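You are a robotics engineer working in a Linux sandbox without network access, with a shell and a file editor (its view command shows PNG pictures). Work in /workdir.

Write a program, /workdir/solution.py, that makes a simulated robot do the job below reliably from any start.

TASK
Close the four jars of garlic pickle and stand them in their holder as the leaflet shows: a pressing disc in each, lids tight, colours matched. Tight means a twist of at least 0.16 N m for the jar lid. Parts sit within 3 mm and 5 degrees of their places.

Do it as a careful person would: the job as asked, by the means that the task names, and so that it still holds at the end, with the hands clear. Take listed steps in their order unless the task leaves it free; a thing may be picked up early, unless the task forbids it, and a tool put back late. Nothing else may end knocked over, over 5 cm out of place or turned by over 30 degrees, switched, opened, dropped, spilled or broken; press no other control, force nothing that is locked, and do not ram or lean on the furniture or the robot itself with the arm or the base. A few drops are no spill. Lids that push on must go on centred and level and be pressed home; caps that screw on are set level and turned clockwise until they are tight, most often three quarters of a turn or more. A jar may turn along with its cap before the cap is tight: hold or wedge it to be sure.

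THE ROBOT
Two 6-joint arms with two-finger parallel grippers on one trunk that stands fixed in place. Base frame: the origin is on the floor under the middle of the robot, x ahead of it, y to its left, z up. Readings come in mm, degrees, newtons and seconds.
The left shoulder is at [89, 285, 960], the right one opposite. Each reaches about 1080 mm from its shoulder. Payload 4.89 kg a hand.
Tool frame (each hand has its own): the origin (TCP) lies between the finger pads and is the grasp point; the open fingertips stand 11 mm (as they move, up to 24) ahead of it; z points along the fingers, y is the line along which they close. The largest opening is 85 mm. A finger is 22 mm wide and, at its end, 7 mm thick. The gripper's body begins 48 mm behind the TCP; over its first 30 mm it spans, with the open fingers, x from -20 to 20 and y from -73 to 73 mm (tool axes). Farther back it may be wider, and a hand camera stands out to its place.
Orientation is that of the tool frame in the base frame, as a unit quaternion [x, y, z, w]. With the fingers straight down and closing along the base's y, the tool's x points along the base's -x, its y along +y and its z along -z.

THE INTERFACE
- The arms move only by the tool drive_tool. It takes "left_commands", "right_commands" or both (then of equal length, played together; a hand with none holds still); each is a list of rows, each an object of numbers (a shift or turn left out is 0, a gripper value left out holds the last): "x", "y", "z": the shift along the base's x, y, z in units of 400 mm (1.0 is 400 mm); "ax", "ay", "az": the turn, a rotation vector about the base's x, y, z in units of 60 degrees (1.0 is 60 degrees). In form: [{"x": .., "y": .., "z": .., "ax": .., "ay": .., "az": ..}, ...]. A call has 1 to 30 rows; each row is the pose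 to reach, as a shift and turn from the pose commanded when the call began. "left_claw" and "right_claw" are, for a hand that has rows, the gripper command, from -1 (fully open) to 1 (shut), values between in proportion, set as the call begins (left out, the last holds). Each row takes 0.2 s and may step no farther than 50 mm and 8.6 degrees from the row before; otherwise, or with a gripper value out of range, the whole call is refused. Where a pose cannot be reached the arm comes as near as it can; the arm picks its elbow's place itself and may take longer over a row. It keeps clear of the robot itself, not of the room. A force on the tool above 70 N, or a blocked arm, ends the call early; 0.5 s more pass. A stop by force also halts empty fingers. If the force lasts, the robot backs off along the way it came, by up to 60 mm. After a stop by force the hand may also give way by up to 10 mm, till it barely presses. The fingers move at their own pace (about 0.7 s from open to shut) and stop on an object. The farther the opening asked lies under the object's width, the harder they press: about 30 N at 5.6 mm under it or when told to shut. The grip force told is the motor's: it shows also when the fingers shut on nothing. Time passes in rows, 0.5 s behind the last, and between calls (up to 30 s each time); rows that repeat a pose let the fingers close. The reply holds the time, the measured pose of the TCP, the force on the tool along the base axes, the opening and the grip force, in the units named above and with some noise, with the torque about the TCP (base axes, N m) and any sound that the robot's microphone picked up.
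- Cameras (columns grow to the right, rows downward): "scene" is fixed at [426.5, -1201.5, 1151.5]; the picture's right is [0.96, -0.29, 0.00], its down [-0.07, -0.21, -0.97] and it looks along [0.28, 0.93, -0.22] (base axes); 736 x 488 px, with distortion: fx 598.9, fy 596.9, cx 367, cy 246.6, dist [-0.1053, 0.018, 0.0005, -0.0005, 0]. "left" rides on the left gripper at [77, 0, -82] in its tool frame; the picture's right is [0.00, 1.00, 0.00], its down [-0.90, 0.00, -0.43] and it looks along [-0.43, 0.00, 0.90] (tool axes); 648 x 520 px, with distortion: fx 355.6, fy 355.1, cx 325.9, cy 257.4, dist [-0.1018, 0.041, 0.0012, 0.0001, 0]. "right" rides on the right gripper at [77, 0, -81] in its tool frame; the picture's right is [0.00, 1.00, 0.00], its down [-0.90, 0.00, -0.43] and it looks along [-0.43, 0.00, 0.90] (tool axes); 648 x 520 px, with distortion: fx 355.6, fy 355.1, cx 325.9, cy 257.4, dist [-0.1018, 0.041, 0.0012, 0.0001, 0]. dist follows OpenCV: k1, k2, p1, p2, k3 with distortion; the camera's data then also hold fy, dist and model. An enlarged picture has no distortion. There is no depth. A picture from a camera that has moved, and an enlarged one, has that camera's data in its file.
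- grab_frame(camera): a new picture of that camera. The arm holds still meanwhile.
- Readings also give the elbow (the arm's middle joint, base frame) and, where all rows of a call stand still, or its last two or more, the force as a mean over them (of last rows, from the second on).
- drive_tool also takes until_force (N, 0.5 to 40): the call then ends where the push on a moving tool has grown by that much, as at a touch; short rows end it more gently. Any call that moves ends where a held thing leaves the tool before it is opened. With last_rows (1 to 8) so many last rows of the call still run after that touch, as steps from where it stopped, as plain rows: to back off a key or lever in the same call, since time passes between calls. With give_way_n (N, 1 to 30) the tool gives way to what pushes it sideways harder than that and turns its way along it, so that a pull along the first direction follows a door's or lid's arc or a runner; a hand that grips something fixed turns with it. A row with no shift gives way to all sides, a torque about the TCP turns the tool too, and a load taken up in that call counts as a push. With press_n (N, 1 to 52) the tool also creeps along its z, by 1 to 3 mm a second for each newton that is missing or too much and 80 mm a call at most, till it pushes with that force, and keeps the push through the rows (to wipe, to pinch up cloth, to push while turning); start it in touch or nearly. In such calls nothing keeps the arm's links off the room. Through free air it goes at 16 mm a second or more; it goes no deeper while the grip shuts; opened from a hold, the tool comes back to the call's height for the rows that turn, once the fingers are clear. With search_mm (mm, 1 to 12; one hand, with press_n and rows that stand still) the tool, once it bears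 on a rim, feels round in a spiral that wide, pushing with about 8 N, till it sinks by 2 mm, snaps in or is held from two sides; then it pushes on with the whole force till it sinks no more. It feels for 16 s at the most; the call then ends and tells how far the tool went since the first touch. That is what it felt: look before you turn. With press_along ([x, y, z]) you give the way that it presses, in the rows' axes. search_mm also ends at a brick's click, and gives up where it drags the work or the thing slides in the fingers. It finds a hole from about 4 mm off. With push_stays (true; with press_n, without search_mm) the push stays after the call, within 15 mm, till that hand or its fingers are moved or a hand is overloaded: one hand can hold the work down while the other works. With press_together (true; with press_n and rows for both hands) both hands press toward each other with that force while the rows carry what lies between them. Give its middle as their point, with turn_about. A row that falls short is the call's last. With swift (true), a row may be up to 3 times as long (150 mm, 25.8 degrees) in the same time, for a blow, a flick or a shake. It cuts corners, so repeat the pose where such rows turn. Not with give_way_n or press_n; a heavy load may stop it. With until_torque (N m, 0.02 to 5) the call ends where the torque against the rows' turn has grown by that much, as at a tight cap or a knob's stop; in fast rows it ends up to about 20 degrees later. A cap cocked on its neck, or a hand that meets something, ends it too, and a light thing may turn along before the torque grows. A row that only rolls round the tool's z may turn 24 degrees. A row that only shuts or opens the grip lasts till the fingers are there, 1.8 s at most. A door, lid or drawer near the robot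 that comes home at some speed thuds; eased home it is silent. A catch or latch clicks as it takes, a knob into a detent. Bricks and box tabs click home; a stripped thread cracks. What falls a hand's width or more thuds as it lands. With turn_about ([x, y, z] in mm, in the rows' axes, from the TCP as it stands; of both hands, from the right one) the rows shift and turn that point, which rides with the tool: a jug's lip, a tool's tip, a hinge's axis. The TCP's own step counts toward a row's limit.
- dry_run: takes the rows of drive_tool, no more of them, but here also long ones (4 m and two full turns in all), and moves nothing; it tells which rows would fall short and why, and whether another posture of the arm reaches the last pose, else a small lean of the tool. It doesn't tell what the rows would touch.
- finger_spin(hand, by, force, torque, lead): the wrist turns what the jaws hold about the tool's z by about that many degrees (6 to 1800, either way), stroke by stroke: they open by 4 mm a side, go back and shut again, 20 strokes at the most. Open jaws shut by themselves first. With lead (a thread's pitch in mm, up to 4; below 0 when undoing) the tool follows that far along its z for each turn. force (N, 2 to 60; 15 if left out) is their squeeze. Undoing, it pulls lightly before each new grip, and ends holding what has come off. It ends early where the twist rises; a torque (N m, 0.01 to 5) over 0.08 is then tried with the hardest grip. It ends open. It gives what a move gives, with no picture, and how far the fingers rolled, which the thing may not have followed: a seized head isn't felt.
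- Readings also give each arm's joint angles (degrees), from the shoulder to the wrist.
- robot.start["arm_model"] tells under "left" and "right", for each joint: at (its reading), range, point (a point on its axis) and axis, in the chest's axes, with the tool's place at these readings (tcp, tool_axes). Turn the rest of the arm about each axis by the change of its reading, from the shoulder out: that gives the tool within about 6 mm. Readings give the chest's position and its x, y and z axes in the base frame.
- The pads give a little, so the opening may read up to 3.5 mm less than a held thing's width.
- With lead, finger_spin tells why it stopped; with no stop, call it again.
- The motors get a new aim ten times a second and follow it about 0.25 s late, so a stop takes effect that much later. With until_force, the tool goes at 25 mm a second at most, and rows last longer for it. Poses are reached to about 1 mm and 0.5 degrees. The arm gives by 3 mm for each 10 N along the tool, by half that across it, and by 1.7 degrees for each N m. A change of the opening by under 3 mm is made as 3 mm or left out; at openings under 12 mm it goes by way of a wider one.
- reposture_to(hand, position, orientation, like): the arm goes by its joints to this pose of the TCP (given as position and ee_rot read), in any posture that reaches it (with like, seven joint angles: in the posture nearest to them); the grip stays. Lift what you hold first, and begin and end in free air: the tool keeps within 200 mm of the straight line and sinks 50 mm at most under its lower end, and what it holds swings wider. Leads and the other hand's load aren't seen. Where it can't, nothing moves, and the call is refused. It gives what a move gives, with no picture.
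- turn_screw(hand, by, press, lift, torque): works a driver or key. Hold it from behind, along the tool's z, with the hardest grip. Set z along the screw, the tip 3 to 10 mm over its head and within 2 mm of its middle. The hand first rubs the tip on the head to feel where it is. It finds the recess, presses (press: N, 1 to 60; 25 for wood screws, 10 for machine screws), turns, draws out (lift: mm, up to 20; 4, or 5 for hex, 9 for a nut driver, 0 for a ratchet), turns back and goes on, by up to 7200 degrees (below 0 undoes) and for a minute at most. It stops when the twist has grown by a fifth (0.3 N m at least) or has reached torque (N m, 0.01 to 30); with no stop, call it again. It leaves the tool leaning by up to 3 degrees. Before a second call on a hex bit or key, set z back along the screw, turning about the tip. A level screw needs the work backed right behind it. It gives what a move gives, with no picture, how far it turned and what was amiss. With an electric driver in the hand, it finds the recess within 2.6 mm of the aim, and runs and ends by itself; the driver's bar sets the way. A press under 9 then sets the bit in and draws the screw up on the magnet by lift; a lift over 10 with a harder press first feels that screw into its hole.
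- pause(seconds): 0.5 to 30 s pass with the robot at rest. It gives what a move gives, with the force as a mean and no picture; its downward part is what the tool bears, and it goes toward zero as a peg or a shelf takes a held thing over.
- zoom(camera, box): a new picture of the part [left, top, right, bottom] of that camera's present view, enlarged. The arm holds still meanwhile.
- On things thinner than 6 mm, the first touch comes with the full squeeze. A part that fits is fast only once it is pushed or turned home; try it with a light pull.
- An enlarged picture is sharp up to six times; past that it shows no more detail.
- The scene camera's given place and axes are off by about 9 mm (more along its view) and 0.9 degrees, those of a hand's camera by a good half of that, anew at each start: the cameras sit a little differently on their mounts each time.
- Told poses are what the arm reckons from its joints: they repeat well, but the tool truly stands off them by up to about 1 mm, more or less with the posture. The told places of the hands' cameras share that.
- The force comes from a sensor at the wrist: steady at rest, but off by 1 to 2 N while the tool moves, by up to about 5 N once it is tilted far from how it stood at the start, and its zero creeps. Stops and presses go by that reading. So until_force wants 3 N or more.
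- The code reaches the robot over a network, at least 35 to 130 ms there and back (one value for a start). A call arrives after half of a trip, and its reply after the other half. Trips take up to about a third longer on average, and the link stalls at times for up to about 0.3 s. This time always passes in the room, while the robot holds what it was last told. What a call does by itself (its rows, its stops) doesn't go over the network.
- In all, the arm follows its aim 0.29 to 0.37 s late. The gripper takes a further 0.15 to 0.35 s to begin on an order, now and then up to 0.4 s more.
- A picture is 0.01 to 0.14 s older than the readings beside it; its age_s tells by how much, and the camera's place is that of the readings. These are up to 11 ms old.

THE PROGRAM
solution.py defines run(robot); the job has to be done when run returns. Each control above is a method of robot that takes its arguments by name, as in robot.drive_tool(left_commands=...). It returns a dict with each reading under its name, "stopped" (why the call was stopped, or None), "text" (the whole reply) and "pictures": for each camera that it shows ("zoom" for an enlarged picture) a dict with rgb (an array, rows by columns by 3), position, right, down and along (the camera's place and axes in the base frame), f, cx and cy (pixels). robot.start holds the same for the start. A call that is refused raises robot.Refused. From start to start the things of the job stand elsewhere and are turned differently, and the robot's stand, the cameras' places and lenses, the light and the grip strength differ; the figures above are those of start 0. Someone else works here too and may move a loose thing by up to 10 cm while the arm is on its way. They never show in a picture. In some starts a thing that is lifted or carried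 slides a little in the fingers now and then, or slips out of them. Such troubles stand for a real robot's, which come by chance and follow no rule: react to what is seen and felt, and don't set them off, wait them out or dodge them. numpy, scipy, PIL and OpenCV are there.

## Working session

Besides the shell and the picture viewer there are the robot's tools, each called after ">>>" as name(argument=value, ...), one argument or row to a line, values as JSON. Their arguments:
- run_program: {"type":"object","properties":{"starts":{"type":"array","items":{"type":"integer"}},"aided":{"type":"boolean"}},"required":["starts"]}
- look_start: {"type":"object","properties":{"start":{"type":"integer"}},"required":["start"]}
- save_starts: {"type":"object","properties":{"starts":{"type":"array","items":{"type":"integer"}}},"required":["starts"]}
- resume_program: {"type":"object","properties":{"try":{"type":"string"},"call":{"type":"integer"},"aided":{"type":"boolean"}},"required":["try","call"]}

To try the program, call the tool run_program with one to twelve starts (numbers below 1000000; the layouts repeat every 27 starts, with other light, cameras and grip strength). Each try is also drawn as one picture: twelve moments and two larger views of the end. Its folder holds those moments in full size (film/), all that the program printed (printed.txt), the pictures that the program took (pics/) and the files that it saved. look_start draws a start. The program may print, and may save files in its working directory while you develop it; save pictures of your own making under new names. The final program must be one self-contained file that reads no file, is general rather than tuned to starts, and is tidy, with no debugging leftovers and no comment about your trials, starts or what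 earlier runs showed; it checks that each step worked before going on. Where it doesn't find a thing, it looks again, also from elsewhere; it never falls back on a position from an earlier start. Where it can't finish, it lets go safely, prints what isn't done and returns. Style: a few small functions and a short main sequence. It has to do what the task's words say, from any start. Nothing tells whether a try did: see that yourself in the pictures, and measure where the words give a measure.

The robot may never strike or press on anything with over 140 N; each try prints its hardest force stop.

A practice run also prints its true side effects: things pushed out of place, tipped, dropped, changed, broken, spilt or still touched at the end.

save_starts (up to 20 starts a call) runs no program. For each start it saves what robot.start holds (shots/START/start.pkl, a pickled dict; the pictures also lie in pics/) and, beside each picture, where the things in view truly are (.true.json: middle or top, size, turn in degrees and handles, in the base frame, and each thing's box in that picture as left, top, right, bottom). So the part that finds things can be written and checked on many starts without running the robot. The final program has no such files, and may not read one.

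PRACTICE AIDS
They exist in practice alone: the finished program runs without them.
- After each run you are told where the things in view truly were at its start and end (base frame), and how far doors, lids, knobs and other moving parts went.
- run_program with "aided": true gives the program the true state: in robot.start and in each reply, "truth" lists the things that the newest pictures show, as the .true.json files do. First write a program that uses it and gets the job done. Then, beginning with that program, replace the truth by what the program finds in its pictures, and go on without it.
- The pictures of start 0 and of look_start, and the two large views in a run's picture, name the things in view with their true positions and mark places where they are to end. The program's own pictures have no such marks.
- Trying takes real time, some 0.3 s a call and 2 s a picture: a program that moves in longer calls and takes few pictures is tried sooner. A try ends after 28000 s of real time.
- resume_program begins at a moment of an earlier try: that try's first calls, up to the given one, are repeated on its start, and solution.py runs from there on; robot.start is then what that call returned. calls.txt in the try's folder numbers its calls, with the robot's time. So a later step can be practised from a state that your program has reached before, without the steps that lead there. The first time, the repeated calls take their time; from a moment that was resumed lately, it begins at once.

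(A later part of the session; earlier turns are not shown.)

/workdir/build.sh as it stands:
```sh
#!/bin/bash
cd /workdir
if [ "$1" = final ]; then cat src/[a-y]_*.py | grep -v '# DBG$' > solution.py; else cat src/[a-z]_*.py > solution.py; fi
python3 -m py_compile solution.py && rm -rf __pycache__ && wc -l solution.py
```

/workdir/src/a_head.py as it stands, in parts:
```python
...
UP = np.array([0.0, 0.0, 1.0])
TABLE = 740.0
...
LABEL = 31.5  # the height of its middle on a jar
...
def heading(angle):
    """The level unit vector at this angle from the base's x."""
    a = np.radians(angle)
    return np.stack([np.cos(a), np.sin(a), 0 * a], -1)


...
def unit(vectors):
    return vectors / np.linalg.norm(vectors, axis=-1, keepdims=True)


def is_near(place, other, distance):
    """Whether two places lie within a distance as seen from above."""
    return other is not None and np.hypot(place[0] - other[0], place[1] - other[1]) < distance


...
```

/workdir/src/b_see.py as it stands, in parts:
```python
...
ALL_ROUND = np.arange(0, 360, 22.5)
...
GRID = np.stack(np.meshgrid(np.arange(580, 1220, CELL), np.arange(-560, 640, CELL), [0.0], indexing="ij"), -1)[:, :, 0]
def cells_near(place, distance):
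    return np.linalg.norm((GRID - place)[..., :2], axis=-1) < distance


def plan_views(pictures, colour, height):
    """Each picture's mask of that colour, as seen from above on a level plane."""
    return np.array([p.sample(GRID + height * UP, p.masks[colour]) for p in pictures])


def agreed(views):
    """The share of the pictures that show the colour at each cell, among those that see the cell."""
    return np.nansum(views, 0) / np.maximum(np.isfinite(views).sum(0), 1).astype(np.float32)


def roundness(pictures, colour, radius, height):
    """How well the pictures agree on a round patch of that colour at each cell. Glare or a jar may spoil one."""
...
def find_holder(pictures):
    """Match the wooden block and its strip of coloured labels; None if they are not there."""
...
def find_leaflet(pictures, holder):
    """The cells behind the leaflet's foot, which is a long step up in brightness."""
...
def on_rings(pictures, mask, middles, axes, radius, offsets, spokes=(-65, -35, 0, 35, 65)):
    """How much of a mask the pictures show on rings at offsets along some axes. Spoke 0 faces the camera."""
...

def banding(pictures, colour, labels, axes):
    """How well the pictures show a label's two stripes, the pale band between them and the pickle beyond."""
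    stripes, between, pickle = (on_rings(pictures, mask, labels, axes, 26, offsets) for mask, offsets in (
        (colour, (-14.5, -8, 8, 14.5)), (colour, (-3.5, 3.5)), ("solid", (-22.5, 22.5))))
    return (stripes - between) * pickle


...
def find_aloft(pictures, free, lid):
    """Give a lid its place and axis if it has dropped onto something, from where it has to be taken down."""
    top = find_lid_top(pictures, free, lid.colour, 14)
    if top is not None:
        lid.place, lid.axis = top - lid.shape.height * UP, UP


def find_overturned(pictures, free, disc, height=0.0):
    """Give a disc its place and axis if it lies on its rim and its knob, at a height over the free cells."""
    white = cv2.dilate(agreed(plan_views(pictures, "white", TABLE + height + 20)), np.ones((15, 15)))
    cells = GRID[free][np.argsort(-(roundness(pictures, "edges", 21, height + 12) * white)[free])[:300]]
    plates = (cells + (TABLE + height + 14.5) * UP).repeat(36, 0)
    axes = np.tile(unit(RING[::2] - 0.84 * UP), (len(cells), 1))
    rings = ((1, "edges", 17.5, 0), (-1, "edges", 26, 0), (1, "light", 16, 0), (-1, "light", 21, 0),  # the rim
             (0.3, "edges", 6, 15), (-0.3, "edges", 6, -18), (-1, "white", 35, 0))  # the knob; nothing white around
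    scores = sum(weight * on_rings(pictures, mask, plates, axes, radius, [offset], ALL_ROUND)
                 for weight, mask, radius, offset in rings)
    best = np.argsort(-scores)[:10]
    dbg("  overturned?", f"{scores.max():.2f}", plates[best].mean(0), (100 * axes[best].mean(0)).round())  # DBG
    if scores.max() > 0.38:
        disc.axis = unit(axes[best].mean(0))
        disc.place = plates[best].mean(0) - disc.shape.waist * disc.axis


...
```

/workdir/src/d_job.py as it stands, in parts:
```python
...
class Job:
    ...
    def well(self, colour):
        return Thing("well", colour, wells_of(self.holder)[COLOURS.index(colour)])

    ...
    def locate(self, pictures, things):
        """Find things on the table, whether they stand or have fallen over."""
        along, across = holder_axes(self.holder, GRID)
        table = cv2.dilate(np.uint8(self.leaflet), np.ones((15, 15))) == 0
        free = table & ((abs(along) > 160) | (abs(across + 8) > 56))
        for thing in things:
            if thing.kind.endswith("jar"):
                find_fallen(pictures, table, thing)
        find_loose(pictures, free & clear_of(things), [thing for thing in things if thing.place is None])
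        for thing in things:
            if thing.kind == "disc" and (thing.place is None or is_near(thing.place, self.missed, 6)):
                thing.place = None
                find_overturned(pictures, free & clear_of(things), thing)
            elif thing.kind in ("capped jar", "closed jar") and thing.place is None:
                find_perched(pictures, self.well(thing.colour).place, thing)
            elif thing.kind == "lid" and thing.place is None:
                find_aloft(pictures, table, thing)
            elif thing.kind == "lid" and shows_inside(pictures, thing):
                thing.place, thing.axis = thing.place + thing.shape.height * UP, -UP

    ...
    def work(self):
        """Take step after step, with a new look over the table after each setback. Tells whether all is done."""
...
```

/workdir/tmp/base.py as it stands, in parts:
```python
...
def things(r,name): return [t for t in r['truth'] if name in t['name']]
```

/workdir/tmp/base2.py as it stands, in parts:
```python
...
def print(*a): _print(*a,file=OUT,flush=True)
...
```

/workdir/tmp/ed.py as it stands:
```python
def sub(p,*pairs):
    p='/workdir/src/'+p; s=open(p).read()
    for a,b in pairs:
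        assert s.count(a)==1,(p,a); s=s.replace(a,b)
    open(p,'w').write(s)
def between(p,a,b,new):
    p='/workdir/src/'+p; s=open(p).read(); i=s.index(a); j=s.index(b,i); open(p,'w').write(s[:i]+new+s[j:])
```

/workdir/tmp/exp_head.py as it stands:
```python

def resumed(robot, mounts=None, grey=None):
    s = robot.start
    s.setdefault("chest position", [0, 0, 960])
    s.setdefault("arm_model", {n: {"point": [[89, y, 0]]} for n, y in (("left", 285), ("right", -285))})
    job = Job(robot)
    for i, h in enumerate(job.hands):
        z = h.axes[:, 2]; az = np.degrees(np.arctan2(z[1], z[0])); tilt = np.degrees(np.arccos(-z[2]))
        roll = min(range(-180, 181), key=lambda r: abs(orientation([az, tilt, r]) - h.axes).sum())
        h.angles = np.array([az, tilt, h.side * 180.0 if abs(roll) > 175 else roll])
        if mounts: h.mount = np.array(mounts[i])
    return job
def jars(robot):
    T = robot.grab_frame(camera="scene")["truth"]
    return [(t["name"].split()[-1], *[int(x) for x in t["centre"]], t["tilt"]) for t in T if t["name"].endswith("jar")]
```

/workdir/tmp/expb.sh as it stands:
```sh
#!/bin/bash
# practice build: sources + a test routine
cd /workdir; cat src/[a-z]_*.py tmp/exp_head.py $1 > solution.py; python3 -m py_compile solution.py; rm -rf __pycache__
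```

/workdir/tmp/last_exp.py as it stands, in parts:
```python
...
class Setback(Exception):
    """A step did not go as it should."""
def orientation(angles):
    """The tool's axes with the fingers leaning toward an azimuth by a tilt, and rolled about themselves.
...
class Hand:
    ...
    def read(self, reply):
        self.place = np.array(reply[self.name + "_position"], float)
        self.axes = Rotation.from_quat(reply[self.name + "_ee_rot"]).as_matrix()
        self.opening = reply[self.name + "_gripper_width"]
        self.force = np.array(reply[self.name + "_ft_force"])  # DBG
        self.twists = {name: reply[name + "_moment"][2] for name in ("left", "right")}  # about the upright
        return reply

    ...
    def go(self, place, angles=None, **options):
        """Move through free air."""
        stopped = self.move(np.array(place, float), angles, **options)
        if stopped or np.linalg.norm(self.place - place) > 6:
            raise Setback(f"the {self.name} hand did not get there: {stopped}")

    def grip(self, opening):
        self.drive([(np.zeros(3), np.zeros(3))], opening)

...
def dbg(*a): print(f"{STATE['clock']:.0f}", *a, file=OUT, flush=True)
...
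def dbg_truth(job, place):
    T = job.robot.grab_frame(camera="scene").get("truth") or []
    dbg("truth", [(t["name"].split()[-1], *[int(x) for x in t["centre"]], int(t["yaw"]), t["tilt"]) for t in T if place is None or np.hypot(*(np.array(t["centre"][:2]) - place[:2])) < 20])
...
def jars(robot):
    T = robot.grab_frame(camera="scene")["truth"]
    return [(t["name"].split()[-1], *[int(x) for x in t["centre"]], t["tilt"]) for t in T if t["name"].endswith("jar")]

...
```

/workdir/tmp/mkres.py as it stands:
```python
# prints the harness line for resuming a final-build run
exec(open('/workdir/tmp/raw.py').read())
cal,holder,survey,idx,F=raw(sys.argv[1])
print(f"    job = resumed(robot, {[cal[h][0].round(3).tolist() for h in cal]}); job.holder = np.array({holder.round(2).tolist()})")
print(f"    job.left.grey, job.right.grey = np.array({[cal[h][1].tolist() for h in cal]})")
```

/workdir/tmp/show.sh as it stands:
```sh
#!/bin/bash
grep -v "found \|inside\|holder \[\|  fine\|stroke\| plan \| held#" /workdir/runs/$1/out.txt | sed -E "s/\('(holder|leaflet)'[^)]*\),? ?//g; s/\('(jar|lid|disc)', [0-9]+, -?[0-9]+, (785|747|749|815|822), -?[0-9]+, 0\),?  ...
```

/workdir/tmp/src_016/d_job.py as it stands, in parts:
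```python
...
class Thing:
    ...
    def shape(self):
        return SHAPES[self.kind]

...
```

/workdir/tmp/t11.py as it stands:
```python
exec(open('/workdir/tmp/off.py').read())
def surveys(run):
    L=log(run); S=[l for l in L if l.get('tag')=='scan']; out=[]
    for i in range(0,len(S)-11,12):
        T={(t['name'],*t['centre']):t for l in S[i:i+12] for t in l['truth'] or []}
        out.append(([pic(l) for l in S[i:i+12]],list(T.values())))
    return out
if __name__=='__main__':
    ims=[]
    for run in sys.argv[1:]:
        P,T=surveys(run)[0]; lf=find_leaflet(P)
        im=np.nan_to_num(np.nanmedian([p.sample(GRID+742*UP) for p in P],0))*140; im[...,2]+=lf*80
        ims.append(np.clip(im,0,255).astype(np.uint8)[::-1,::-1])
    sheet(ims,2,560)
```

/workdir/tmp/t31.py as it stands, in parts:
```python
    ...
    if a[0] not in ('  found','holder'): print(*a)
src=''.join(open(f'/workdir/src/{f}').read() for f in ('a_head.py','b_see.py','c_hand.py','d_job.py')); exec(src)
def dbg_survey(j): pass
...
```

```bash
cd /workdir; sed -i 's/if scores.max() > 0.38:/if scores.max() > 0.35:/' src/b_see.py; awk '$4=="zoom"{n++; printf "%s ", $1} END{print ""}' runs/035_start200/calls.txt | cut -c1-700; sed -n 205,232p runs/035_start200/calls.txt | awk '{printf "%s:%s:%s  ", $1,$2,substr($4,1,1)}'; python3 tmp/mkres.py 035_start200 | tee tmp/res200.txt
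```

```text
49 53 56 58 60 66 70 74 77 79 81 87 90 94 97 99 101 107 111 115 118 120 122 126 130 134 138 141 143 145 151 154 158 161 163 165 171 175 179 182 184 186 192 195 199 202 204 206 212 216 220 223 225 227 233 237 241 244 246 248 254 257 261 264 266 268 274 278 282 285 287 289 295 298 302 305 307 313 316 322 385 389 393 396 398 400 406 409 413 416 418 424 427 433 498 502 506 509 511 513 519 523 527 530 532 538 542 548 617 622 626 629 631 633 639 642 646 649 651 657 661 667 736 741 745 748 750 752 758 761 763 766 768 
205:300.9:d  206:300.9:z  207:302.3:d  208:306.4:d  209:307.7:d  210:308.9:d  211:310.2:d  212:310.2:z  213:313.9:d  214:317.1:d  215:319.0:d  216:319.0:z  217:320.1:d  218:322.0:d  219:324.1:d  220:324.1:z  221:325.8:d  222:327.9:d  223:327.9:z  224:329.6:d  225:329.7:z  226:331.1:d  227:331.1:z  228:332.6:d  229:335.4:d  230:336.7:d  231:338.0:d  232:339.2:d      job = resumed(robot, [[0.657, 6.069, 5.41, -0.134, 0.037, -0.394], [1.477, -0.235, -14.15, 0.494, 0.322, -0.783]]); job.holder = np.array([862.66, 56.39, -90.46])
    job.left.grey, job.right.grey = np.array([[107.0, 101.0, 98.0], [107.0, 106.0, 105.0]])
```

```bash
cd /workdir; ( echo; echo 'def _run(robot):'; cat tmp/res200.txt; cat <<'E'
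    global set_down
    for j in job.jars: j.seated, j.kind = True, "packed jar"; del job.things["disc", j.colour]
    drops = {"red": [(3, 0), (0, -34)], "yellow": [(6, 2), (-28, 0)], "green": [(-10, 3), (0, 62)], "blue": [(2, 17), (0, 0)]}
    real_down = set_down
    def set_down(hand, thing, held, place, angles, entry):
        if thing.kind == "lid" and drops[thing.colour]:
            d = drops[thing.colour].pop(0); dbg("DROP", thing, d)
            hand.go(np.r_[(place - orientation(angles) @ held)[:2] + d, hand.place[2]], angles)
            hand.grip(70); robot.pause(seconds=1)
            raise Setback("dropped on purpose")
        real_down(hand, thing, held, place, angles, entry)
    real = job.to_do
    job.to_do = lambda: [s for s in real() if s[0].__name__ != "tighten"]
    job.work()
    dbg_truth(job, None)
E
) > tmp/e_200.py; tmp/expb.sh tmp/e_200.py
```

```text
(no output)
```

>>> resume_program(
  try="035_start200",
  call=212,
  aided=true,
)

```text
start 200: the program ran to its end; ended at 1736 s after 933 calls; force stops 0; side effects: pickle lid green is still touched; picture: runs/042_start200/film.png
truly, at the start (base frame, mm): wooden jar holder middle [855.0, 57.0, 752.0], turned -91.0 degrees; pickle jar middle [763.0, -171.0, 779.0], turned -100.0 degrees; pressing disc middle [761.0, -339.0, 749.0], turned -75.0 degrees; pickle jar middle [739.0, 274.0, 779.0], turned -97.0 degrees; pressing disc middle [819.0, 365.0, 749.0], turned -89.0 degrees; pickle jar middle [734.0, 163.0, 779.0], turned -57.0 degrees; pressing disc middle [1017.0, -231.0, 749.0], turned -125.0 degrees; pickle jar middle [773.0, -264.0, 779.0], turned -97.0 degrees; pressing disc middle [949.0, 467.0, 749.0], turned -99.0 degrees; jar lid middle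 [959.0, 232.0, 747.0], turned -88.0 degrees; jar lid middle [884.0, -245.0, 747.0], turned -105.0 degrees; jar lid middle [992.0, -111.0, 747.0], turned -90.0 degrees; jar lid middle [943.0, 338.0, 747.0], turned -85.0 degrees
truly, at the end (base frame, mm): wooden jar holder middle [855.0, 57.0, 752.0], turned -91.0 degrees; pickle jar middle [865.0, 165.0, 785.0], turned -100.0 degrees; pressing disc middle [863.0, -51.0, 815.0], turned -76.0 degrees; pickle jar middle [864.0, 93.0, 785.0], turned -121.0 degrees; pressing disc middle [865.0, 93.0, 815.0], turned -89.0 degrees; pickle jar middle [863.0, 20.0, 785.0], turned -74.0 degrees; pressing disc middle [863.0, 20.0, 815.0], turned -125.0 degrees; pickle jar middle [863.0, -52.0, 785.0], turned -98.0 degrees; pressing disc middle [865.0, 165.0, 815.0], turned -99.0 degrees; jar lid middle [865.0, 165.0, 826.0], turned 167.0 degrees; jar lid middle [864.0, 93.0, 826.0], turned 90.0 degrees; jar lid middle [537.0, 394.0, 1017.0], turned -20.0 degrees; jar lid middle [943.0, 338.0, 747.0], turned -85.0 degrees; leaflet middle [1185.0, 149.0, 873.0], turned -97.0 degrees
Setback: dropped on purpose.
Setback: dropped on purpose.
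Setback: dropped on purpose.
Setback: dropped on purpose.
Setback: dropped on purpose.
Setback: dropped on purpose.
Setback: the green lid is not between the fingers.
Setback: the green lid is not where it should be.
Setback: the green lid is not where it should be.
Setback: the green lid is not where it should be.
Setback: the green lid is not where it should be.
Setback: the green lid is not where it should be.
Setback: the green lid is not where it should be.
Setback: the green lid is not where it should be.
Setback: the green lid is not where it should be.
Setback: the green lid is not where it should be.
Setback: the green lid is not where it should be.
Setback: the green lid is not where it should be.
Setback: the green lid is not where it should be.
```

```bash
cd /workdir; tmp/show.sh $(ls runs | tail -1) | grep -v "survey#\|packed jar" | head -110; ./build.sh final
```

```text
339 == add_lid red
351 look#12 c30 red lid [958.9 232.2 740. ] moved [0.9 0.2 0. ] s 1.30 err [-0.1 0.2 0. ] tilt 0 yaw -88
362 DROP red lid (3, 0)
368 SETBACK dropped on purpose
368 truth []
394 == set_upright red
394 righting red lid 85.2 left [-250. -45. 180.] 75.0
448 righted [670.4 29.5 769.5] [ 2. -4.1 -0.2]
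480 == add_lid red
491 look#40 c121 red lid [655.1 30.6 740. ] moved [-0.9 0.6 0. ] s 1.32 err [0.1 0.6 0. ] tilt 0 yaw -75
502 DROP red lid (0, -34)
509 SETBACK dropped on purpose
509 truth [('lid', 865, 129, 832, -72, 0), ]
535 top? red 0.85 [864. 130. 838.]
535 == set_upright red
535 righting red lid 200.0 left [-280. 0. 180.] 0
597 righted [669.7 29.8 761.2] [0.2 0.4 0.7]
629 == add_lid red
639 look#68 c212 red lid [669. 30.8 740. ] moved [1. 0.8 0. ] s 1.33 err [-0. 0.8 0. ] tilt 0 yaw 167
656 down red lid [-0.2 -0. -0. ] [ 0.5 -1.2 0.9]
660 look#73 c229 red lid [864.4 165.4 818.7] moved [-0.4 0.3 0. ] s 1.27 err [-0.6 0.4 -0.3] tilt 0 yaw 167
660 == add_lid yellow
668 look#74 c233 yellow lid [ 884.4 -245.4 740. ] moved [ 0.4 -1.4 0. ] s 1.29 err [ 0.4 -0.4 0. ] tilt 0 yaw -105
680 DROP yellow lid (6, 2)
687 SETBACK dropped on purpose
687 truth [('lid', 865, 165, 826, 167, 0), ('lid', 1050, 127, 747, -70, 180), ]
716 == set_upright yellow
716 righting yellow lid 85.2 left [-220. -45. 180.] 75.0
766 righted [670.8 30.5 769.3] [ 1.5 -5. 0.6]
798 == add_lid yellow
808 look#102 c325 yellow lid [658. 34.9 740. ] moved [0. 0.9 0. ] s 1.32 err [0. 0.9 0. ] tilt 0 yaw 1
819 DROP yellow lid (-28, 0)
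826 SETBACK dropped on purpose
826 truth [('lid', 865, 165, 826, 167, 0), ('lid', 690, 117, 747, 109, 180), ]
852 == set_upright yellow
852 righting yellow lid 85.2 left [-310. -45. 180.] 75.0
910 righted [670. 30. 770.1] [ 1. -4.5 0.9]
942 == add_lid yellow
953 look#130 c416 yellow lid [662.3 39.1 740. ] moved [0.3 1.1 0. ] s 1.32 err [0.3 1.1 0. ] tilt 0 yaw 90
970 down yellow lid [ 0. 0.2 -0.2] [ 1.4 -2.3 -0.2]
974 look#135 c433 yellow lid [863.8 93.6 818.7] moved [-0.8 -0.1 0. ] s 1.27 err [-0.2 0.6 -0.3] tilt 0 yaw 90
974 == add_lid green
983 look#136 c437 green lid [ 992.2 -112. 740. ] moved [ 0.2 -2. 0. ] s 1.23 err [ 0.2 -1. 0. ] tilt 0 yaw -90
994 DROP green lid (-10, 3)
1001 SETBACK dropped on purpose
1001 truth [('lid', 865, 165, 826, 167, 0), ('lid', 864, 93, 826, 90, 0), ('lid', 753, 60, 747, -131, 180), ]
1030 == set_upright green
1030 righting green lid 85.2 left [-250. -45. 180.] 75.0
1086 righted [670.2 29.8 770. ] [ 1.9 -4.6 -1.4]
1118 == add_lid green
1128 look#164 c528 green lid [668.2 27.1 740. ] moved [ 0.2 -0.9 0. ] s 1.25 err [ 0.2 -0.9 0. ] tilt 0 yaw 27
1138 DROP green lid (0, 62)
1145 SETBACK dropped on purpose
1145 truth [('lid', 865, 165, 826, 167, 0), ('lid', 864, 93, 826, 90, 0), ('lid', 782, -36, 765, 1, 90), ]
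1175 top? green 0.67 [782. -36. 766.]
1175 == set_upright green
1175 righting green lid 200.0 left [-360. 0. 180.] 0
1223 SETBACK the green lid is not between the fingers
1223 truth [('lid', 865, 165, 826, 167, 0), ('lid', 864, 93, 826, 90, 0), ('lid', 783, -66, 917, 8, 106), ]
1258 top? green 0.28 [634. 12. 822.]
1258 == add_lid green
1274 look#192 c612 green lid [868.7 20.4 818.7] moved [6.3 0. 0. ] s 0.70 err [ 4.7 -72.6 -0.3] tilt 0 yaw 90
1274 SETBACK the green lid is not where it should be
1274 truth [('lid', 865, 165, 826, 167, 0), ('lid', 864, 93, 826, 90, 0), ('lid', 536, 394, 1016, -21, 105), ]
1303 top? green 0.27 [636. 14. 822.]
1303 == add_lid green
1316 look#205 c641 green lid [868.7 20.3 818.7] moved [ 6.4 -0. 0. ] s 0.70 err [ 4.7 -72.7 -0.3] tilt 0 yaw 90
1316 SETBACK the green lid is not where it should be
1316 truth [('lid', 865, 165, 826, 167, 0), ('lid', 864, 93, 826, 90, 0), ('lid', 537, 395, 1017, -21, 105), ]
1344 top? green 0.45 [580. 42. 754.]
1344 == add_lid green
1357 look#218 c670 green lid [868.3 21.1 818.7] moved [6. 0.7 0. ] s 0.67 err [ 4.3 -71.9 -0.3] tilt 0 yaw 90
1357 SETBACK the green lid is not where it should be
1357 truth [('lid', 865, 165, 826, 167, 0), ('lid', 864, 93, 826, 90, 0), ('lid', 537, 394, 1017, -21, 105), ]
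1387 top? green 0.20 [830. 12. 770.]
1387 == add_lid green
1399 look#231 c699 green lid [868.4 20.3 818.7] moved [ 6.1 -0. 0. ] s 0.70 err [ 4.4 -72.7 -0.3] tilt 0 yaw 90
1399 SETBACK the green lid is not where it should be
1399 truth [('lid', 865, 165, 826, 167, 0), ('lid', 864, 93, 826, 90, 0), ('lid', 537, 395, 1017, -21, 105), ]
1428 top? green 0.28 [638. 14. 830.]
1428 == add_lid green
1441 look#244 c728 green lid [869.4 21.6 818.7] moved [7. 1.2 0. ] s 0.69 err [ 5.4 -71.4 -0.3] tilt 0 yaw 90
1441 SETBACK the green lid is not where it should be
1441 truth [('lid', 865, 165, 826, 167, 0), ('lid', 864, 93, 826, 90, 0), ('lid', 538, 394, 1017, -20, 105), ]
1470 top? green 0.29 [632. 12. 818.]
1470 == add_lid green
1482 look#257 c757 green lid [868.9 21. 818.7] moved [6.5 0.6 0. ] s 0.69 err [ 4.9 -72. -0.3] tilt 0 yaw 90
1482 SETBACK the green lid is not where it should be
1482 truth [('lid', 865, 165, 826, 167, 0), ('lid', 864, 93, 826, 90, 0), ('lid', 538, 395, 1017, -21, 105), ]
1511 top? green 0.44 [580. 42. 754.]
1511 == add_lid green
1524 look#270 c786 green lid [868.9 20.5 818.7] moved [6.5 0.1 0. ] s 0.71 err [ 4.9 -72.5 -0.3] tilt 0 yaw 90
1524 SETBACK the green lid is not where it should be
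1524 truth [('lid', 865, 165, 826, 167, 0), ('lid', 864, 93, 826, 90, 0), ('lid', 537, 395, 1017, -21, 105), ]
1554 top? green 0.20 [828. 14. 766.]
1554 == add_lid green
1566 look#283 c815 green lid [868.8 20.1 818.7] moved [ 6.4 -0.3 0. ] s 0.70 err [ 4.8 -72.9 -0.3] tilt 0 yaw 90
1566 SETBACK the green lid is not where it should be
1566 truth [('lid', 865, 165, 826, 167, 0), ('lid', 864, 93, 826, 90, 0), ('lid', 538, 394, 1017, -20, 105), ]
1596 top? green 0.28 [634. 12. 818.]
1596 == add_lid green
1609 look#296 c844 green lid [868.6 20.5 818.7] moved [6.2 0.1 0. ] s 0.71 err [ 4.6 -72.5 -0.3] tilt 0 yaw 90
1609 SETBACK the green lid is not where it should be
1609 truth [('lid', 865, 165, 826, 167, 0), ('lid', 864, 93, 826, 90, 0), ('lid', 537, 395, 1017, -20, 105), ]
1638 top? green 0.28 [636. 14. 822.]
1638 == add_lid green
1651 look#309 c873 green lid [868.8 20.6 818.7] moved [6.4 0.2 0. ] s 0.71 err [ 4.8 -72.4 -0.3] tilt 0 yaw 90
1651 SETBACK the green lid is not where it should be
1651 truth [('lid', 865, 165, 826, 167, 0), ('lid', 864, 93, 826, 90, 0), ('lid', 538, 394, 1017, -20, 105), ]
1680 top? green 0.43 [580. 38. 754.]
1015 solution.py
```

```bash
cd /workdir; python3 - <<'E'
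exec(open('tmp/ed.py').read())
between('b_see.py','def banding(','def find_overturned(','''def best_pose(score, points, upright=1.0):
    """Refine many guesses of a thing's middle, near some points, and of its axis. Tells the best score with them."""
    chance = np.random.default_rng(0)
    middles, axes = chance.choice(points, 12000), unit(chance.normal(0, (1, 1, upright), (12000, 3)))
    for spread in np.geomspace(5, 0.3, 13):
        scores = score(middles, axes)
        best = np.argsort(-scores)[:40].repeat(25)
        found = scores.max(), middles[best[0]], axes[best[0]]
        middles = middles[best] + chance.normal(0, spread, (len(best), 3))
        axes = unit(axes[best] + chance.normal(0, spread / 30, middles.shape))
    return found


def find_fallen(pictures, free, jar):
    """Give a jar its place and axis if it lies on the free cells."""
    def banding(labels, axes):  # a label's two stripes, the pale band between them and the pickle beyond
        stripes, between, pickle = (on_rings(pictures, mask, labels, axes, 26, offsets) for mask, offsets in (
            (jar.colour, (-14.5, -8, 8, 14.5)), (jar.colour, (-3.5, 3.5)), ("solid", (-22.5, 22.5))))
        lowest = labels[:, 2] - LABEL * abs(axes[:, 2]) - jar.shape.radius * np.hypot(axes[:, 0], axes[:, 1])
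        return (stripes - between) * pickle * (lowest > TABLE - 4)

    cells = GRID[free & (agreed(plan_views(pictures, jar.colour, TABLE + 45)) > 0.4)]
    if not len(cells):
        return
    score, label, axis = best_pose(banding, np.vstack([cells + (TABLE + z) * UP for z in (26, 29, 34, 41, 52)]), 0.4)
    mouths = on_rings(pictures, "edges" if jar.kind == "jar" else jar.colour, label, np.array([axis, -axis]), 21.6,
                      (38.5, 42.5, 46.5))
    dbg("  fallen?", jar, f"{score:.2f}", label, (axis * 100).round(), (mouths * 100).round())  # DBG
    if score > 0.55 and abs(axis[2]) < 0.9:
        jar.axis, jar.doubtful = axis if mouths[0] > mouths[1] else -axis, np.ptp(mouths) < 0.12
        jar.place = label - LABEL * jar.axis


def find_perched(pictures, well, jar):
    """Give a lidded jar its place and axis if it leans in its well or stands on the well's rim."""
    near, heights = cells_near(well, 60), np.arange(86, 114, 4)
    scores = np.array([roundness(pictures, jar.colour, 25, height)[near] for height in heights])
    level, cell = np.unravel_index(scores.argmax(), scores.shape)
    top = GRID[near][cell] + (TABLE + heights[level]) * UP
    dbg("  perched?", jar, f"{scores.max():.2f}", top, top - well)  # DBG
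    if scores.max() > 0.6 and np.linalg.norm(top - well - jar.shape.height * UP) > 12:
        jar.axis = unit(top - well)
        jar.place = top - jar.shape.height * jar.axis


def find_stray(pictures, free, lid):
    """Give a lid its place and axis if it stands on its edge, leans on something or lies on top of it."""
    def outline(middles, axes):
        within, around = (on_rings(pictures, lid.colour, middles, axes, radius, offsets, ALL_ROUND[::2])
                          for radius, offsets in ((23, (-5, 5)), (29, (-9, 9))))
        return within - around

    points = np.vstack([GRID[free & (agreed(plan_views(pictures, lid.colour, z)) > 0.6)] + z * UP
                        for z in TABLE + np.arange(8, 105, 6)])
    if not len(points):
        return
    score, middle, axis = best_pose(outline, points)
    dbg("  stray?", lid, f"{score:.2f}", middle, (axis * 100).round())  # DBG
    if score > 0.5:
        lid.axis = axis if axis[2] > 0 else -axis
        lid.place = middle - lid.shape.waist * lid.axis


''')
sub('d_job.py',("find_aloft(","find_stray("))
E
cat > tmp/t49.py <<'E'
exec(open('/workdir/tmp/t11.py').read().split("if __name__")[0])
import warnings; warnings.simplefilter('ignore')
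def dbg(*a): print(*a,end=' ')
S=surveys('042_start200')
for i,cols in eval(sys.argv[1]):
    P,T=S[i]; h=find_holder(P); table = cv2.dilate(np.uint8(find_leaflet(P,h)), np.ones((15, 15))) == 0
    print(i,[(np.round(t['centre']),t['tilt'],t['yaw']) for t in T if t['name'].endswith('lid')])
    for c in cols:
        t0=time.time(); find_stray(P,table,Thing('lid',c)); print(f'{time.time()-t0:.0f}s',flush=True)
E
(OMP_NUM_THREADS=1 python3 tmp/t49.py "[(3,COLOURS),(5,('red','yellow'))]" > tmp/o49.txt &) ; OMP_NUM_THREADS=1 python3 tmp/t49.py "[(11,COLOURS),(12,('green',)),(13,('green',))]"; sleep 3; cat tmp/o49.txt
```

```text
11 [(array([865., 165., 826.]), 0, 167.0), (array([864.,  93., 826.]), 0, 90.0), (array([782., -36., 765.]), 90, 1.0), (array([943., 338., 747.]), 0, -85.0)]
  stray? red lid 0.62 [864.35 164.85 827.28] [ -8. -23.  97.] 3s
  stray? yellow lid 0.57 [864.4   94.15 829.93] [ 15.   7. -99.] 3s
  stray? green lid 0.68 [780.9  -37.53 766.57] [ -5. 100.  -7.] 3s
  stray? blue lid 0.85 [944.17 340.06 744.27] [-30. -28.  91.] 3s
12 [(array([865., 165., 826.]), 0, 167.0), (array([864.,  93., 826.]), 0, 90.0), (array([ 563.,  122., 1056.]), 104, -26.0), (array([943., 338., 747.]), 0, -85.0), (array([ 703.,  103., 1056.]), 104, -27.0), (array([ 832.,  113., 1056.]), 104, -27.0), (array([ 847.,  374., 1057.]), 104, -4.0), (array([ 718.,  394., 1056.]), 104, -3.0), (array([ 578.,  375., 1056.]), 104, -4.0), (array([ 536.,  394., 1017.]), 105, -21.0), (array([ 537.,  394., 1017.]), 105, -21.0), (array([ 537.,  394., 1016.]), 105, -21.0), (array([ 536.,  394., 1016.]), 105, -21.0)]
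  stray? green lid 0.38 [820.35  23.37 768.8 ] [-99.   1. -17.] 3s
13 [(array([865., 165., 826.]), 0, 167.0), (array([864.,  93., 826.]), 0, 90.0), (array([ 563.,  123., 1056.]), 104, -26.0), (array([943., 338., 747.]), 0, -85.0), (array([ 702.,  103., 1056.]), 104, -27.0), (array([ 832.,  113., 1056.]), 104, -27.0), (array([ 847.,  374., 1057.]), 104, -4.0), (array([ 718.,  395., 1056.]), 104, -3.0), (array([ 578.,  374., 1056.]), 104, -4.0), (array([ 537.,  394., 1017.]), 105, -21.0), (array([ 537.,  395., 1017.]), 105, -21.0)]
  stray? green lid 0.38 [819.89  21.34 769.99] [99. -2. 17.] 2s
3 [(array([865., 129., 832.]), 0, -72.0), (array([ 884., -245.,  747.]), 0, -105.0), (array([ 992., -111.,  747.]), 0, -90.0), (array([943., 338., 747.]), 0, -85.0)]
  stray? red lid 0.74 [864.95 128.93 832.84] [  9.  20. -98.] 3s
  stray? yellow lid 0.80 [ 886.69 -244.8   747.16] [ 27. -42. -87.] 3s
  stray? green lid 0.87 [ 993.17 -111.05  746.85] [-37.  15.  92.] 3s
  stray? blue lid 0.85 [943.57 340.5  743.92] [ 26.  28. -92.] 3s
5 [(array([865., 165., 826.]), 0, 167.0), (array([1050.,  127.,  747.]), 180, -70.0), (array([ 992., -111.,  747.]), 0, -90.0), (array([943., 338., 747.]), 0, -85.0)]
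  stray? red lid 0.65 [864.01 165.9  826.7 ] [ 21.  14. -97.] 3s
  stray? yellow lid 0.84 [1050.4   128.25  747.48] [-39.  -8.  92.] 3s
```

```bash
cd /workdir; cat > tmp/t50.py <<'E'
exec(open('/workdir/tmp/t11.py').read().split("if __name__")[0])
import warnings; warnings.simplefilter('ignore')
S=surveys('042_start200')
cases=[(11,'red',[865,165,826],UP),(11,'yellow',[864,93,826],UP),(11,'green',[782,-36,765],heading(91)),(11,'blue',[943,338,747],UP),(3,'red',[865,129,832],UP),(3,'yellow',[884,-245,747],UP),(3,'green',[992,-111,747],UP),(5,'yellow',[1050,127,747],UP),(12,'green',None,None),(13,'green',None,None)]
pts={}
for i,c,_,_ in cases:
    P,T=S[i]; h=find_holder(P); free = cv2.dilate(np.uint8(find_leaflet(P,h)), np.ones((15, 15))) == 0
    pts[i,c]=np.vstack([GRID[free & (agreed(plan_views(P, c, z)) > 0.6)] + z * UP for z in TABLE + np.arange(8, 105, 6)])
for rings in eval(sys.argv[1]):
    s=''
    for i,c,m,a in cases:
        P=S[i][0]
        f=lambda M,A: sum(w*on_rings(P,c,M,A,r,o,ALL_ROUND[::2]) for w,r,o in rings)
        sc,M,A=best_pose(f,pts[i,c])
        s+=f' | {sc:.2f}'+(f' {np.linalg.norm(M-m):.0f}mm {np.degrees(np.arccos(abs(A@a))):.0f}d' if m else '')
    print(rings,'\n',s,flush=True)
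E
(OMP_NUM_THREADS=1 python3 tmp/t50.py "[((1,24,(-6,6)),(-1,27,(-8,8))),((1,24,(-6,6)),(-.5,27,(-8,8))),((1,24.5,(-6.5,6.5)),)]" > tmp/o49.txt &) ; OMP_NUM_THREADS=1 python3 tmp/t50.py "[((1,24,(-6,6)),(-1,24,(-12,12))),((1,24,(-6,6)),(-.5,24,(-12,12)),(-.5,30,(0,))),((1,23,(-5,5)),(-1,23,(-16,16)))]"; sleep 8; cat tmp/o49.txt
```

```text
((1, 24, (-6, 6)), (-1, 24, (-12, 12))) 
  | 0.44 70mm 83d | 0.59 581mm 50d | 0.55 3mm 4d | 0.41 410mm 78d | 0.46 81mm 84d | 0.56 908mm 46d | 0.40 2mm 25d | 0.54 237mm 81d | 0.35 | 0.35
((1, 24, (-6, 6)), (-0.5, 24, (-12, 12)), (-0.5, 30, (0,))) 
  | 0.46 2mm 4d | 0.43 3mm 13d | 0.39 3mm 8d | 0.63 1mm 6d | 0.54 1mm 14d | 0.61 3mm 7d | 0.61 2mm 4d | 0.60 3mm 7d | 0.27 | 0.24
((1, 23, (-5, 5)), (-1, 23, (-16, 16))) 
  | 0.62 77mm 83d | 0.67 570mm 54d | 0.78 3mm 6d | 0.60 411mm 83d | 0.65 87mm 83d | 0.67 898mm 48d | 0.56 3mm 32d | 0.68 233mm 81d | 0.52 | 0.54
```

```bash
cd /workdir; cat tmp/o49.txt; (OMP_NUM_THREADS=1 python3 tmp/t50.py "[((1,23,(-5,5)),(-.3,24,(-14,14)),(-.7,30,(0,))),((1,23.5,(-5.5,5.5)),(-1,30,(0,)))]" > tmp/o49b.txt &) ; OMP_NUM_THREADS=1 python3 tmp/t50.py "[((1,23,(-6,6)),(-1,29,(-4,4))),((1,23,(-6,6)),(-.6,30,(-4,4)))]"; sleep 8; cat tmp/o49b.txt
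```

```text
((1, 23, (-6, 6)), (-1, 29, (-4, 4))) 
  | 0.63 2mm 15d | 0.59 2mm 8d | 0.44 2mm 28d | 0.91 1mm 16d | 0.77 2mm 14d | 0.84 2mm 19d | 0.92 1mm 18d | 0.88 2mm 19d | 0.24 | 0.24
((1, 23, (-6, 6)), (-0.6, 30, (-4, 4))) 
  | 0.81 2mm 4d | 0.79 1mm 8d | 0.57 2mm 1d | 0.97 2mm 12d | 0.90 1mm 13d | 0.96 4mm 14d | 0.96 2mm 10d | 0.95 2mm 18d | 0.31 | 0.31
```

```bash
cd /workdir; sleep 20; cat tmp/o49.txt tmp/o49b.txt; python3 - <<'E'
exec(open('tmp/ed.py').read())
sub('b_see.py',("((23, (-5, 5)), (29, (-9, 9))))\n        return within - around","((23, (-6, 6)), (30, (-4, 4))))\n        return within - 0.6 * around"),("    if score > 0.5:\n","    if score > 0.45:\n"))
E
cat > tmp/t51.py <<'E'
exec(open('/workdir/tmp/t11.py').read().split("if __name__")[0])
import warnings; warnings.simplefilter('ignore')
def dbg(*a): print(*a,flush=True)
for run,i,kind,c in eval(sys.argv[1]):
    S=surveys(run)
    for k,(P,T) in enumerate(S):
        lying=[(np.round(t['centre']),t['tilt'],t['yaw']) for t in T if t['name'].endswith('jar') and t['tilt']>30]
        if lying and k>=i:
            h=find_holder(P); table = cv2.dilate(np.uint8(find_leaflet(P,h)), np.ones((15, 15))) == 0
            print(run,k,lying[:1]); [find_fallen(P,table,Thing(kind,x)) for x in c]; break
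E
(OMP_NUM_THREADS=1 python3 tmp/t51.py "[('023_start10',0,'closed jar',['yellow','red']),('023_start11',0,'jar',['red','green']),('023_start14',0,'closed jar',['red'])]" > tmp/o49.txt &) ; OMP_NUM_THREADS=1 python3 tmp/t51.py "[('026_start10',0,'jar',['green','blue']),('026_start10',3,'closed jar',['blue']),('032_start125',0,'jar',['blue','yellow'])]"; sleep 10; cat tmp/o49.txt; grep -h "fallen?" runs/026_start10/out.txt runs/032_start125/out.txt runs/024*/out.txt runs/025*/out.txt | awk '{for(i=1;i<=NF;i++) if($i ~ /^0\.[0-9][0-9]$/ && $i>0.5){print; break}}'
```

```text
026_start10 1 [(array([713., 192., 766.]), 90, 153.0)]
  fallen? green jar 0.64 [716.62 199.29 764.49] [48. 88.  2.] [42. 62.]
  fallen? blue jar 0.18 [1001.47  342.01  800.99] [  1. -99. -16.] [37. 29.]
026_start10 4 [(array([739.,  -7., 766.]), 90, -118.0)]
  fallen? blue closed jar 0.70 [730.93  -4.15 767.18] [-87.  49.  -0.] [ 0. 99.]
032_start125 1 [(array([ 826., -260.,  766.]), 90, -130.0)]
  fallen? blue jar 0.65 [ 820.45 -255.24  767.5 ] [-76.  65.  -5.] [48. 59.]
  fallen? yellow jar 0.43 [881.17  88.75 763.97] [99. 14.  4.] [66. 41.]
023_start10 2 [(array([620., -36., 766.]), 90, -36.0)]
  fallen? yellow closed jar 0.68 [622.48 -29.78 765.77] [62. 79. -5.] [  1. 100.]
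  fallen? red closed jar 0.41 [844.66 169.65 763.19] [-100.   -4.   -4.] [ 0. 78.]
023_start11 1 [(array([ 831., -207.,  766.]), 90, 58.0)]
  fallen? red jar 0.92 [ 825.01 -201.23  766.54] [-85.  52.   5.] [45. 59.]
  fallen? green jar 0.12 [822.8   21.21 768.64] [-87.  45. -22.] [30. 51.]
023_start14 1 [(array([857., 171., 777.]), 70, 160.0)]
  fallen? red closed jar 0.94 [848.91 171.06 774.18] [-94.   7. -34.] [  0. 100.]
179   fallen? green jar 0.64 [716.9 198.9 764.7] [-47. -88.  -1.] [62. 42.]
1423   fallen? blue closed jar 0.70 [731.1  -4.6 767.2] [ 87. -49.   2.] [99.  0.]
226   fallen? blue jar 0.65 [ 820.6 -255.4  768. ] [-76.  64.  -6.] [48. 58.]
315   fallen? blue jar 0.73 [655.7  29.6 766.8] [-77. -64.  -1.] [35. 61.]
125   fallen? red jar 0.93 [ 825.  -202.1  766.7] [-84.  54.   3.] [45. 58.]
280   fallen? red jar 0.90 [700.5 -54.3 766.4] [42. 91.  1.] [42. 63.]
332   fallen? red jar 0.90 [700.1 -54.1 766.4] [-40. -91.  -4.] [64. 41.]
700   fallen? red closed jar 0.96 [849.2 171.4 773.7] [93. -7. 36.] [100.   0.]
763   fallen? red closed jar 0.97 [858.3 194.  774.2] [93. -8. 36.] [100.   0.]
840   fallen? red closed jar 0.93 [681.5  21.6 765.5] [ 76. -65.   4.] [10. 99.]
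907   fallen? red closed jar 0.96 [ 692.3 -125.7  766.1] [-68.  73.  -1.] [  8. 100.]
```

```bash
cd /workdir; awk '$2>1138 && $2<1150' runs/042_start200/calls.txt; head -3 runs/042_start200/calls.txt; ( echo; echo 'def _run(robot):'; cat tmp/res200.txt; cat <<'E'
    global set_down
    for j in job.jars: j.seated, j.kind = True, "packed jar"; del job.things["disc", j.colour]
    for j in job.jars[:2]: j.kind = "capped jar"; del job.things["lid", j.colour]
    drops = {"blue lid": [(2, 17), (0, 0)], "red capped jar": [(0, 0)], "yellow capped jar": [(130, 60)], "green capped jar": [(170, 0)]}
    real_down = set_down
    def set_down(hand, thing, held, place, angles, entry):
        if drops.get(str(thing)):
            d = drops[str(thing)].pop(0); dbg("DROP", thing, d)
            hand.go(np.r_[(place - orientation(angles) @ held)[:2] + d, hand.place[2]], angles)
            hand.grip(70); robot.pause(seconds=1)
            raise Setback("dropped on purpose")
        real_down(hand, thing, held, place, angles, entry)
    job.work()
    dbg_truth(job, None)
E
) > tmp/e_200.py; tmp/expb.sh tmp/e_200.py
```

```text
748 1138.1 s drive_tool
749 1138.2 s zoom
750 1139.8 s drive_tool
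751 1141.3 s drive_tool
752 1142.8 s pause
753 1144.1 s drive_tool
754 1145.3 s drive_tool
755 1145.4 s grab_frame
756 1149.3 s drive_tool
1 2.3 s drive_tool
2 4.7 s drive_tool
3 4.8 s grab_frame
```

>>> resume_program(
  try="042_start200",
  call=755,
  aided=true,
)

```text
start 200: the program ran to its end; ended at 2962 s after 1081 calls; force stops 0; side effects: none; picture: runs/043_start200/film.png
truly, at the start (base frame, mm): wooden jar holder middle [855.0, 57.0, 752.0], turned -91.0 degrees; pickle jar middle [763.0, -171.0, 779.0], turned -100.0 degrees; pressing disc middle [761.0, -339.0, 749.0], turned -75.0 degrees; pickle jar middle [739.0, 274.0, 779.0], turned -97.0 degrees; pressing disc middle [819.0, 365.0, 749.0], turned -89.0 degrees; pickle jar middle [734.0, 163.0, 779.0], turned -57.0 degrees; pressing disc middle [1017.0, -231.0, 749.0], turned -125.0 degrees; pickle jar middle [773.0, -264.0, 779.0], turned -97.0 degrees; pressing disc middle [949.0, 467.0, 749.0], turned -99.0 degrees; jar lid middle [959.0, 232.0, 747.0], turned -88.0 degrees; jar lid middle [884.0, -245.0, 747.0], turned -105.0 degrees; jar lid middle [992.0, -111.0, 747.0], turned -90.0 degrees; jar lid middle [943.0, 338.0, 747.0], turned -85.0 degrees
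truly, at the end (base frame, mm): wooden jar holder middle [860.0, 55.0, 752.0], turned -89.0 degrees; pickle jar middle [865.0, 163.0, 785.0], turned -98.0 degrees; pressing disc middle [671.0, 28.0, 809.0], turned 133.0 degrees; pickle jar middle [867.0, 91.0, 785.0], turned -119.0 degrees; pressing disc middle [868.0, 91.0, 815.0], turned -88.0 degrees; pickle jar middle [869.0, 19.0, 785.0], turned -70.0 degrees; pressing disc middle [869.0, 20.0, 815.0], turned -122.0 degrees; pickle jar middle [670.0, 29.0, 779.0], turned 112.0 degrees; pressing disc middle [866.0, 163.0, 815.0], turned -97.0 degrees; jar lid middle [865.0, 163.0, 826.0], turned 169.0 degrees; jar lid middle [867.0, 91.0, 826.0], turned 92.0 degrees; jar lid middle [869.0, 19.0, 826.0], turned 138.0 degrees; jar lid middle [670.0, 29.0, 820.0], turned -76.0 degrees
Setback: the fingers met something over the green lid.
Setback: the fingers met something over the green lid.
Setback: the fingers met something over the green lid.
Setback: the fingers met something over the green lid.
Setback: the left hand did not get there: None.
Setback: dropped on purpose.
Setback: dropped on purpose.
```

```bash
cd /workdir; tmp/show.sh $(ls runs | tail -1) | grep -v "survey#\|packed jar\|fallen? .* 0\.[0-4]" | awk '!/look#/ || / s 0\.[0-7]/' | head -100; ./build.sh final
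```

```text
1175 stray? green lid 0.61 [780.6 -36.8 765.1] [ -1. 100. 0.]
1175 == set_upright green
1175 righting green lid 311.6 left [-250. -5. 180.] 24.793099397774483
1207 SETBACK the fingers met something over the green lid
1207 truth [('lid', 865, 165, 826, 167, 0), ('lid', 864, 93, 826, 90, 0), ('lid', 782, -36, 765, 1, 90), ]
1239 stray? green lid 0.56 [781.1 -37.3 764.4] [ 6. 87. -49.]
1239 == set_upright green
1239 righting green lid 313.6 left [-70. 5. 180.] 3.56377093628069
1264 SETBACK the fingers met something over the green lid
1264 truth [('lid', 865, 165, 826, 167, 0), ('lid', 864, 93, 826, 90, 0), ('lid', 782, -36, 765, 1, 90), ]
1290 stray? green lid 0.62 [780.9 -36.1 766. ] [ -1. 100. 1.]
1290 == set_upright green
1290 righting green lid 300.9 right [ 110. -5. -180.] 24.195192290998335
1316 SETBACK the fingers met something over the green lid
1316 truth [('lid', 865, 165, 826, 167, 0), ('lid', 864, 93, 826, 90, 0), ('lid', 782, -36, 765, 1, 90), ]
1345 stray? green lid 0.57 [780.8 -37.6 766. ] [ 5. -100. 6.]
1345 == set_upright green
1345 righting green lid 293.9 left [-70. 5. 180.] 31.25512241070078
1372 SETBACK the fingers met something over the green lid
1372 truth [('lid', 865, 165, 826, 167, 0), ('lid', 864, 93, 826, 90, 0), ('lid', 782, -36, 765, 1, 90), ]
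1397 stray? green lid 0.61 [781.2 -36.7 765.9] [ -2. 100. -1.]
1397 == set_upright green
1397 righting green lid 310.6 left [-70. 0. 180.] 29.192219303116076
1429 SETBACK the left hand did not get there: None
1429 truth [('lid', 864, 164, 826, 168, 0), ('lid', 864, 92, 826, 90, 0), ('lid', 784, -39, 765, 1, 90), ]
1454 stray? green lid 0.60 [783.3 -39.1 766.1] [ -1. 100. -1.]
1454 == set_upright green
1454 righting green lid 334.9 left [-70. 5. 180.] 34.16112491500667
1492 righted [670.2 29.6 781.8] [ 1.4 -2.8 -0.4]
1523 == set_upright green
1523 righting green lid 85.2 left [-320. -45. 180.] 75.0
1583 righted [669.6 29.6 769.5] [ 2. -5.8 0.2]
1616 == add_lid green
1641 down green lid [ 0.2 -0.3 -0.2] [-0.8 0.4 1.9]
1645 == add_lid blue
1666 DROP blue lid (2, 17)
1673 SETBACK dropped on purpose
1673 truth [('lid', 864, 164, 826, 168, 0), ('lid', 865, 92, 826, 91, 0), ('lid', 864, 19, 826, 136, 0), ('lid', 876, -15, 789, 12, 90), ]
1698 stray? blue lid 0.47 [874.9 -17.3 789. ] [-10. 89. -45.]
1698 == set_upright blue
1698 righting blue lid 158.6 left [-80. 15. 180.] 18.39445161461353
1737 righted [670.3 29.8 778.3] [ 0.2 -2. 0.2]
1768 == set_upright blue
1768 righting blue lid 85.2 left [-330. -45. 180.] 75.0
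1828 righted [670.3 30. 769.2] [ 1.5 -5. -1. ]
1860 == add_lid blue
1880 DROP blue lid (0, 0)
1887 SETBACK dropped on purpose
1887 truth [('lid', 865, 164, 826, 169, 0), ('lid', 867, 92, 826, 92, 0), ('lid', 868, 19, 826, 137, 0), ('lid', 869, -54, 826, 76, 0), ]
1917 stray? blue lid 0.93 [869.5 -54.5 826.7] [ 23. 7. -97.]
1917 == set_upright blue
1917 righting blue lid 215.0 right [ 220. 0. -180.] 0
1961 righted [670.1 30.3 831.5] [-1.3 1. 1.9]
1996 stray? blue lid 0.97 [654.2 50. 820.2] [ 6. -5. 100.]
1996 == set_upright blue
1996 righting blue lid 200.3 left [-220. 0. 180.] 0
2043 righted [670.1 30.4 831.6] [-1.5 -1.7 -0.4]
2074 stray? blue lid 0.98 [669.9 29.8 821. ] [ -5. -0. 100.]
2074 == set_upright blue
2074 righting blue lid 200.2 left [-360. 0. 180.] 0
2130 righted [670.7 29.3 832.3] [-1.3 -1. -0.2]
2161 stray? blue lid 0.98 [671.1 29.1 822.4] [ -1. 2. 100.]
2161 == set_upright blue
2161 righting blue lid 200.1 left [-240. 0. 180.] 0
2211 righted [670.4 29.8 833.2] [-1.2 -1.5 -0.7]
2242 stray? blue lid 0.95 [670. 27.7 818.3] [ -0. 7. -100.]
2242 == set_upright blue
2242 righting blue lid 200.1 left [-270. 0. 180.] 0
2293 righted [669.2 29.9 829.1] [-1.5 -1.3 -2.8]
2325 stray? blue lid 0.98 [670.7 28.3 821.5] [ -3. 0. 100.]
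2325 == set_upright blue
2325 righting blue lid 200.1 left [-370. 0. 180.] 0
2382 righted [669.9 30.5 832.9] [-0.8 -1.8 -0.6]
2413 stray? blue lid 0.98 [668.3 30. 821.5] [ -1. 5. -100.]
2413 == set_upright blue
2413 righting blue lid 200.1 left [-260. 0. 180.] 0
2463 righted [670.5 30. 832.8] [-1.2 -1.3 -1.1]
2494 stray? blue lid 0.97 [671.5 28.6 821.8] [ 1. -2. -100.]
2494 == set_upright blue
2494 righting blue lid 200.1 left [-230. 0. 180.] 0
2542 righted [670.9 29.8 833.2] [-1.4 -1.1 -0.2]
2573 stray? blue lid 0.95 [671.8 30.3 818.7] [ -9. 2. -100.]
2573 == set_upright blue
2573 righting blue lid 201.0 left [-370. 0. 180.] 0
2630 righted [669.7 30.2 829.7] [-1.4 -1.2 -2.8]
2661 stray? blue lid 0.97 [669. 29.8 820.7] [ 0. -2. 100.]
2661 == set_upright blue
2661 righting blue lid 200.1 left [-250. 0. 180.] 0
2710 righted [670.4 29.6 831.4] [-1.3 -0.5 0.3]
2741 stray? blue lid 0.98 [670.6 28.3 821.3] [ 2. -3. 100.]
2741 == set_upright blue
2741 righting blue lid 200.1 left [-240. 0. 180.] 0
2790 righted [669.7 30. 832.4] [-0.8 -1.3 -0.6]
2820 stray? blue lid 0.97 [670.7 28.3 821.6] [ 2. 2. -100.]
2820 == set_upright blue
2820 righting blue lid 200.4 left [-300. 0. 180.] 0
2871 righted [669.5 30.2 832.5] [-0.6 -0.9 -0.5]
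2904 stray? blue lid 0.95 [669.1 29.2 818.7] [ -3. -13. 99.]
2904 == set_upright blue
2904 righting blue lid 200.6 left [-280. 0. 180.] 0
1023 solution.py
```

```bash
cd /workdir; python3 - <<'E'
exec(open('tmp/ed.py').read())
sub('d_job.py',('''            elif thing.kind == "lid" and thing.place is None:
                find_stray(pictures, table, thing)
''','''            elif thing.kind == "lid" and thing.place is None:
                if is_near(self.well(thing.colour).place, self.missed, 15):  # so it has not dropped onto its jar
                    find_stray(pictures, table, thing)
'''))
E
awk '$2>1879 && $2<1890' runs/043_start200/calls.txt; sed -i 's/job.jars\[:2\]/job.jars[:3]/; s/"blue lid": \[(2, 17), (0, 0)\], //; s/job.holder = np.array(\[862.66, 56.39, -90.46\])/job.holder = np.array([868.0, 55.0, -89.0])/' tmp/e_200.py; tmp/expb.sh tmp/e_200.py
```

```text
1223 1880.2 s drive_tool
1224 1880.2 s zoom
1225 1881.8 s drive_tool
1226 1883.0 s drive_tool
1227 1884.6 s pause
1228 1885.8 s drive_tool
1229 1887.1 s drive_tool
1230 1887.2 s grab_frame
```

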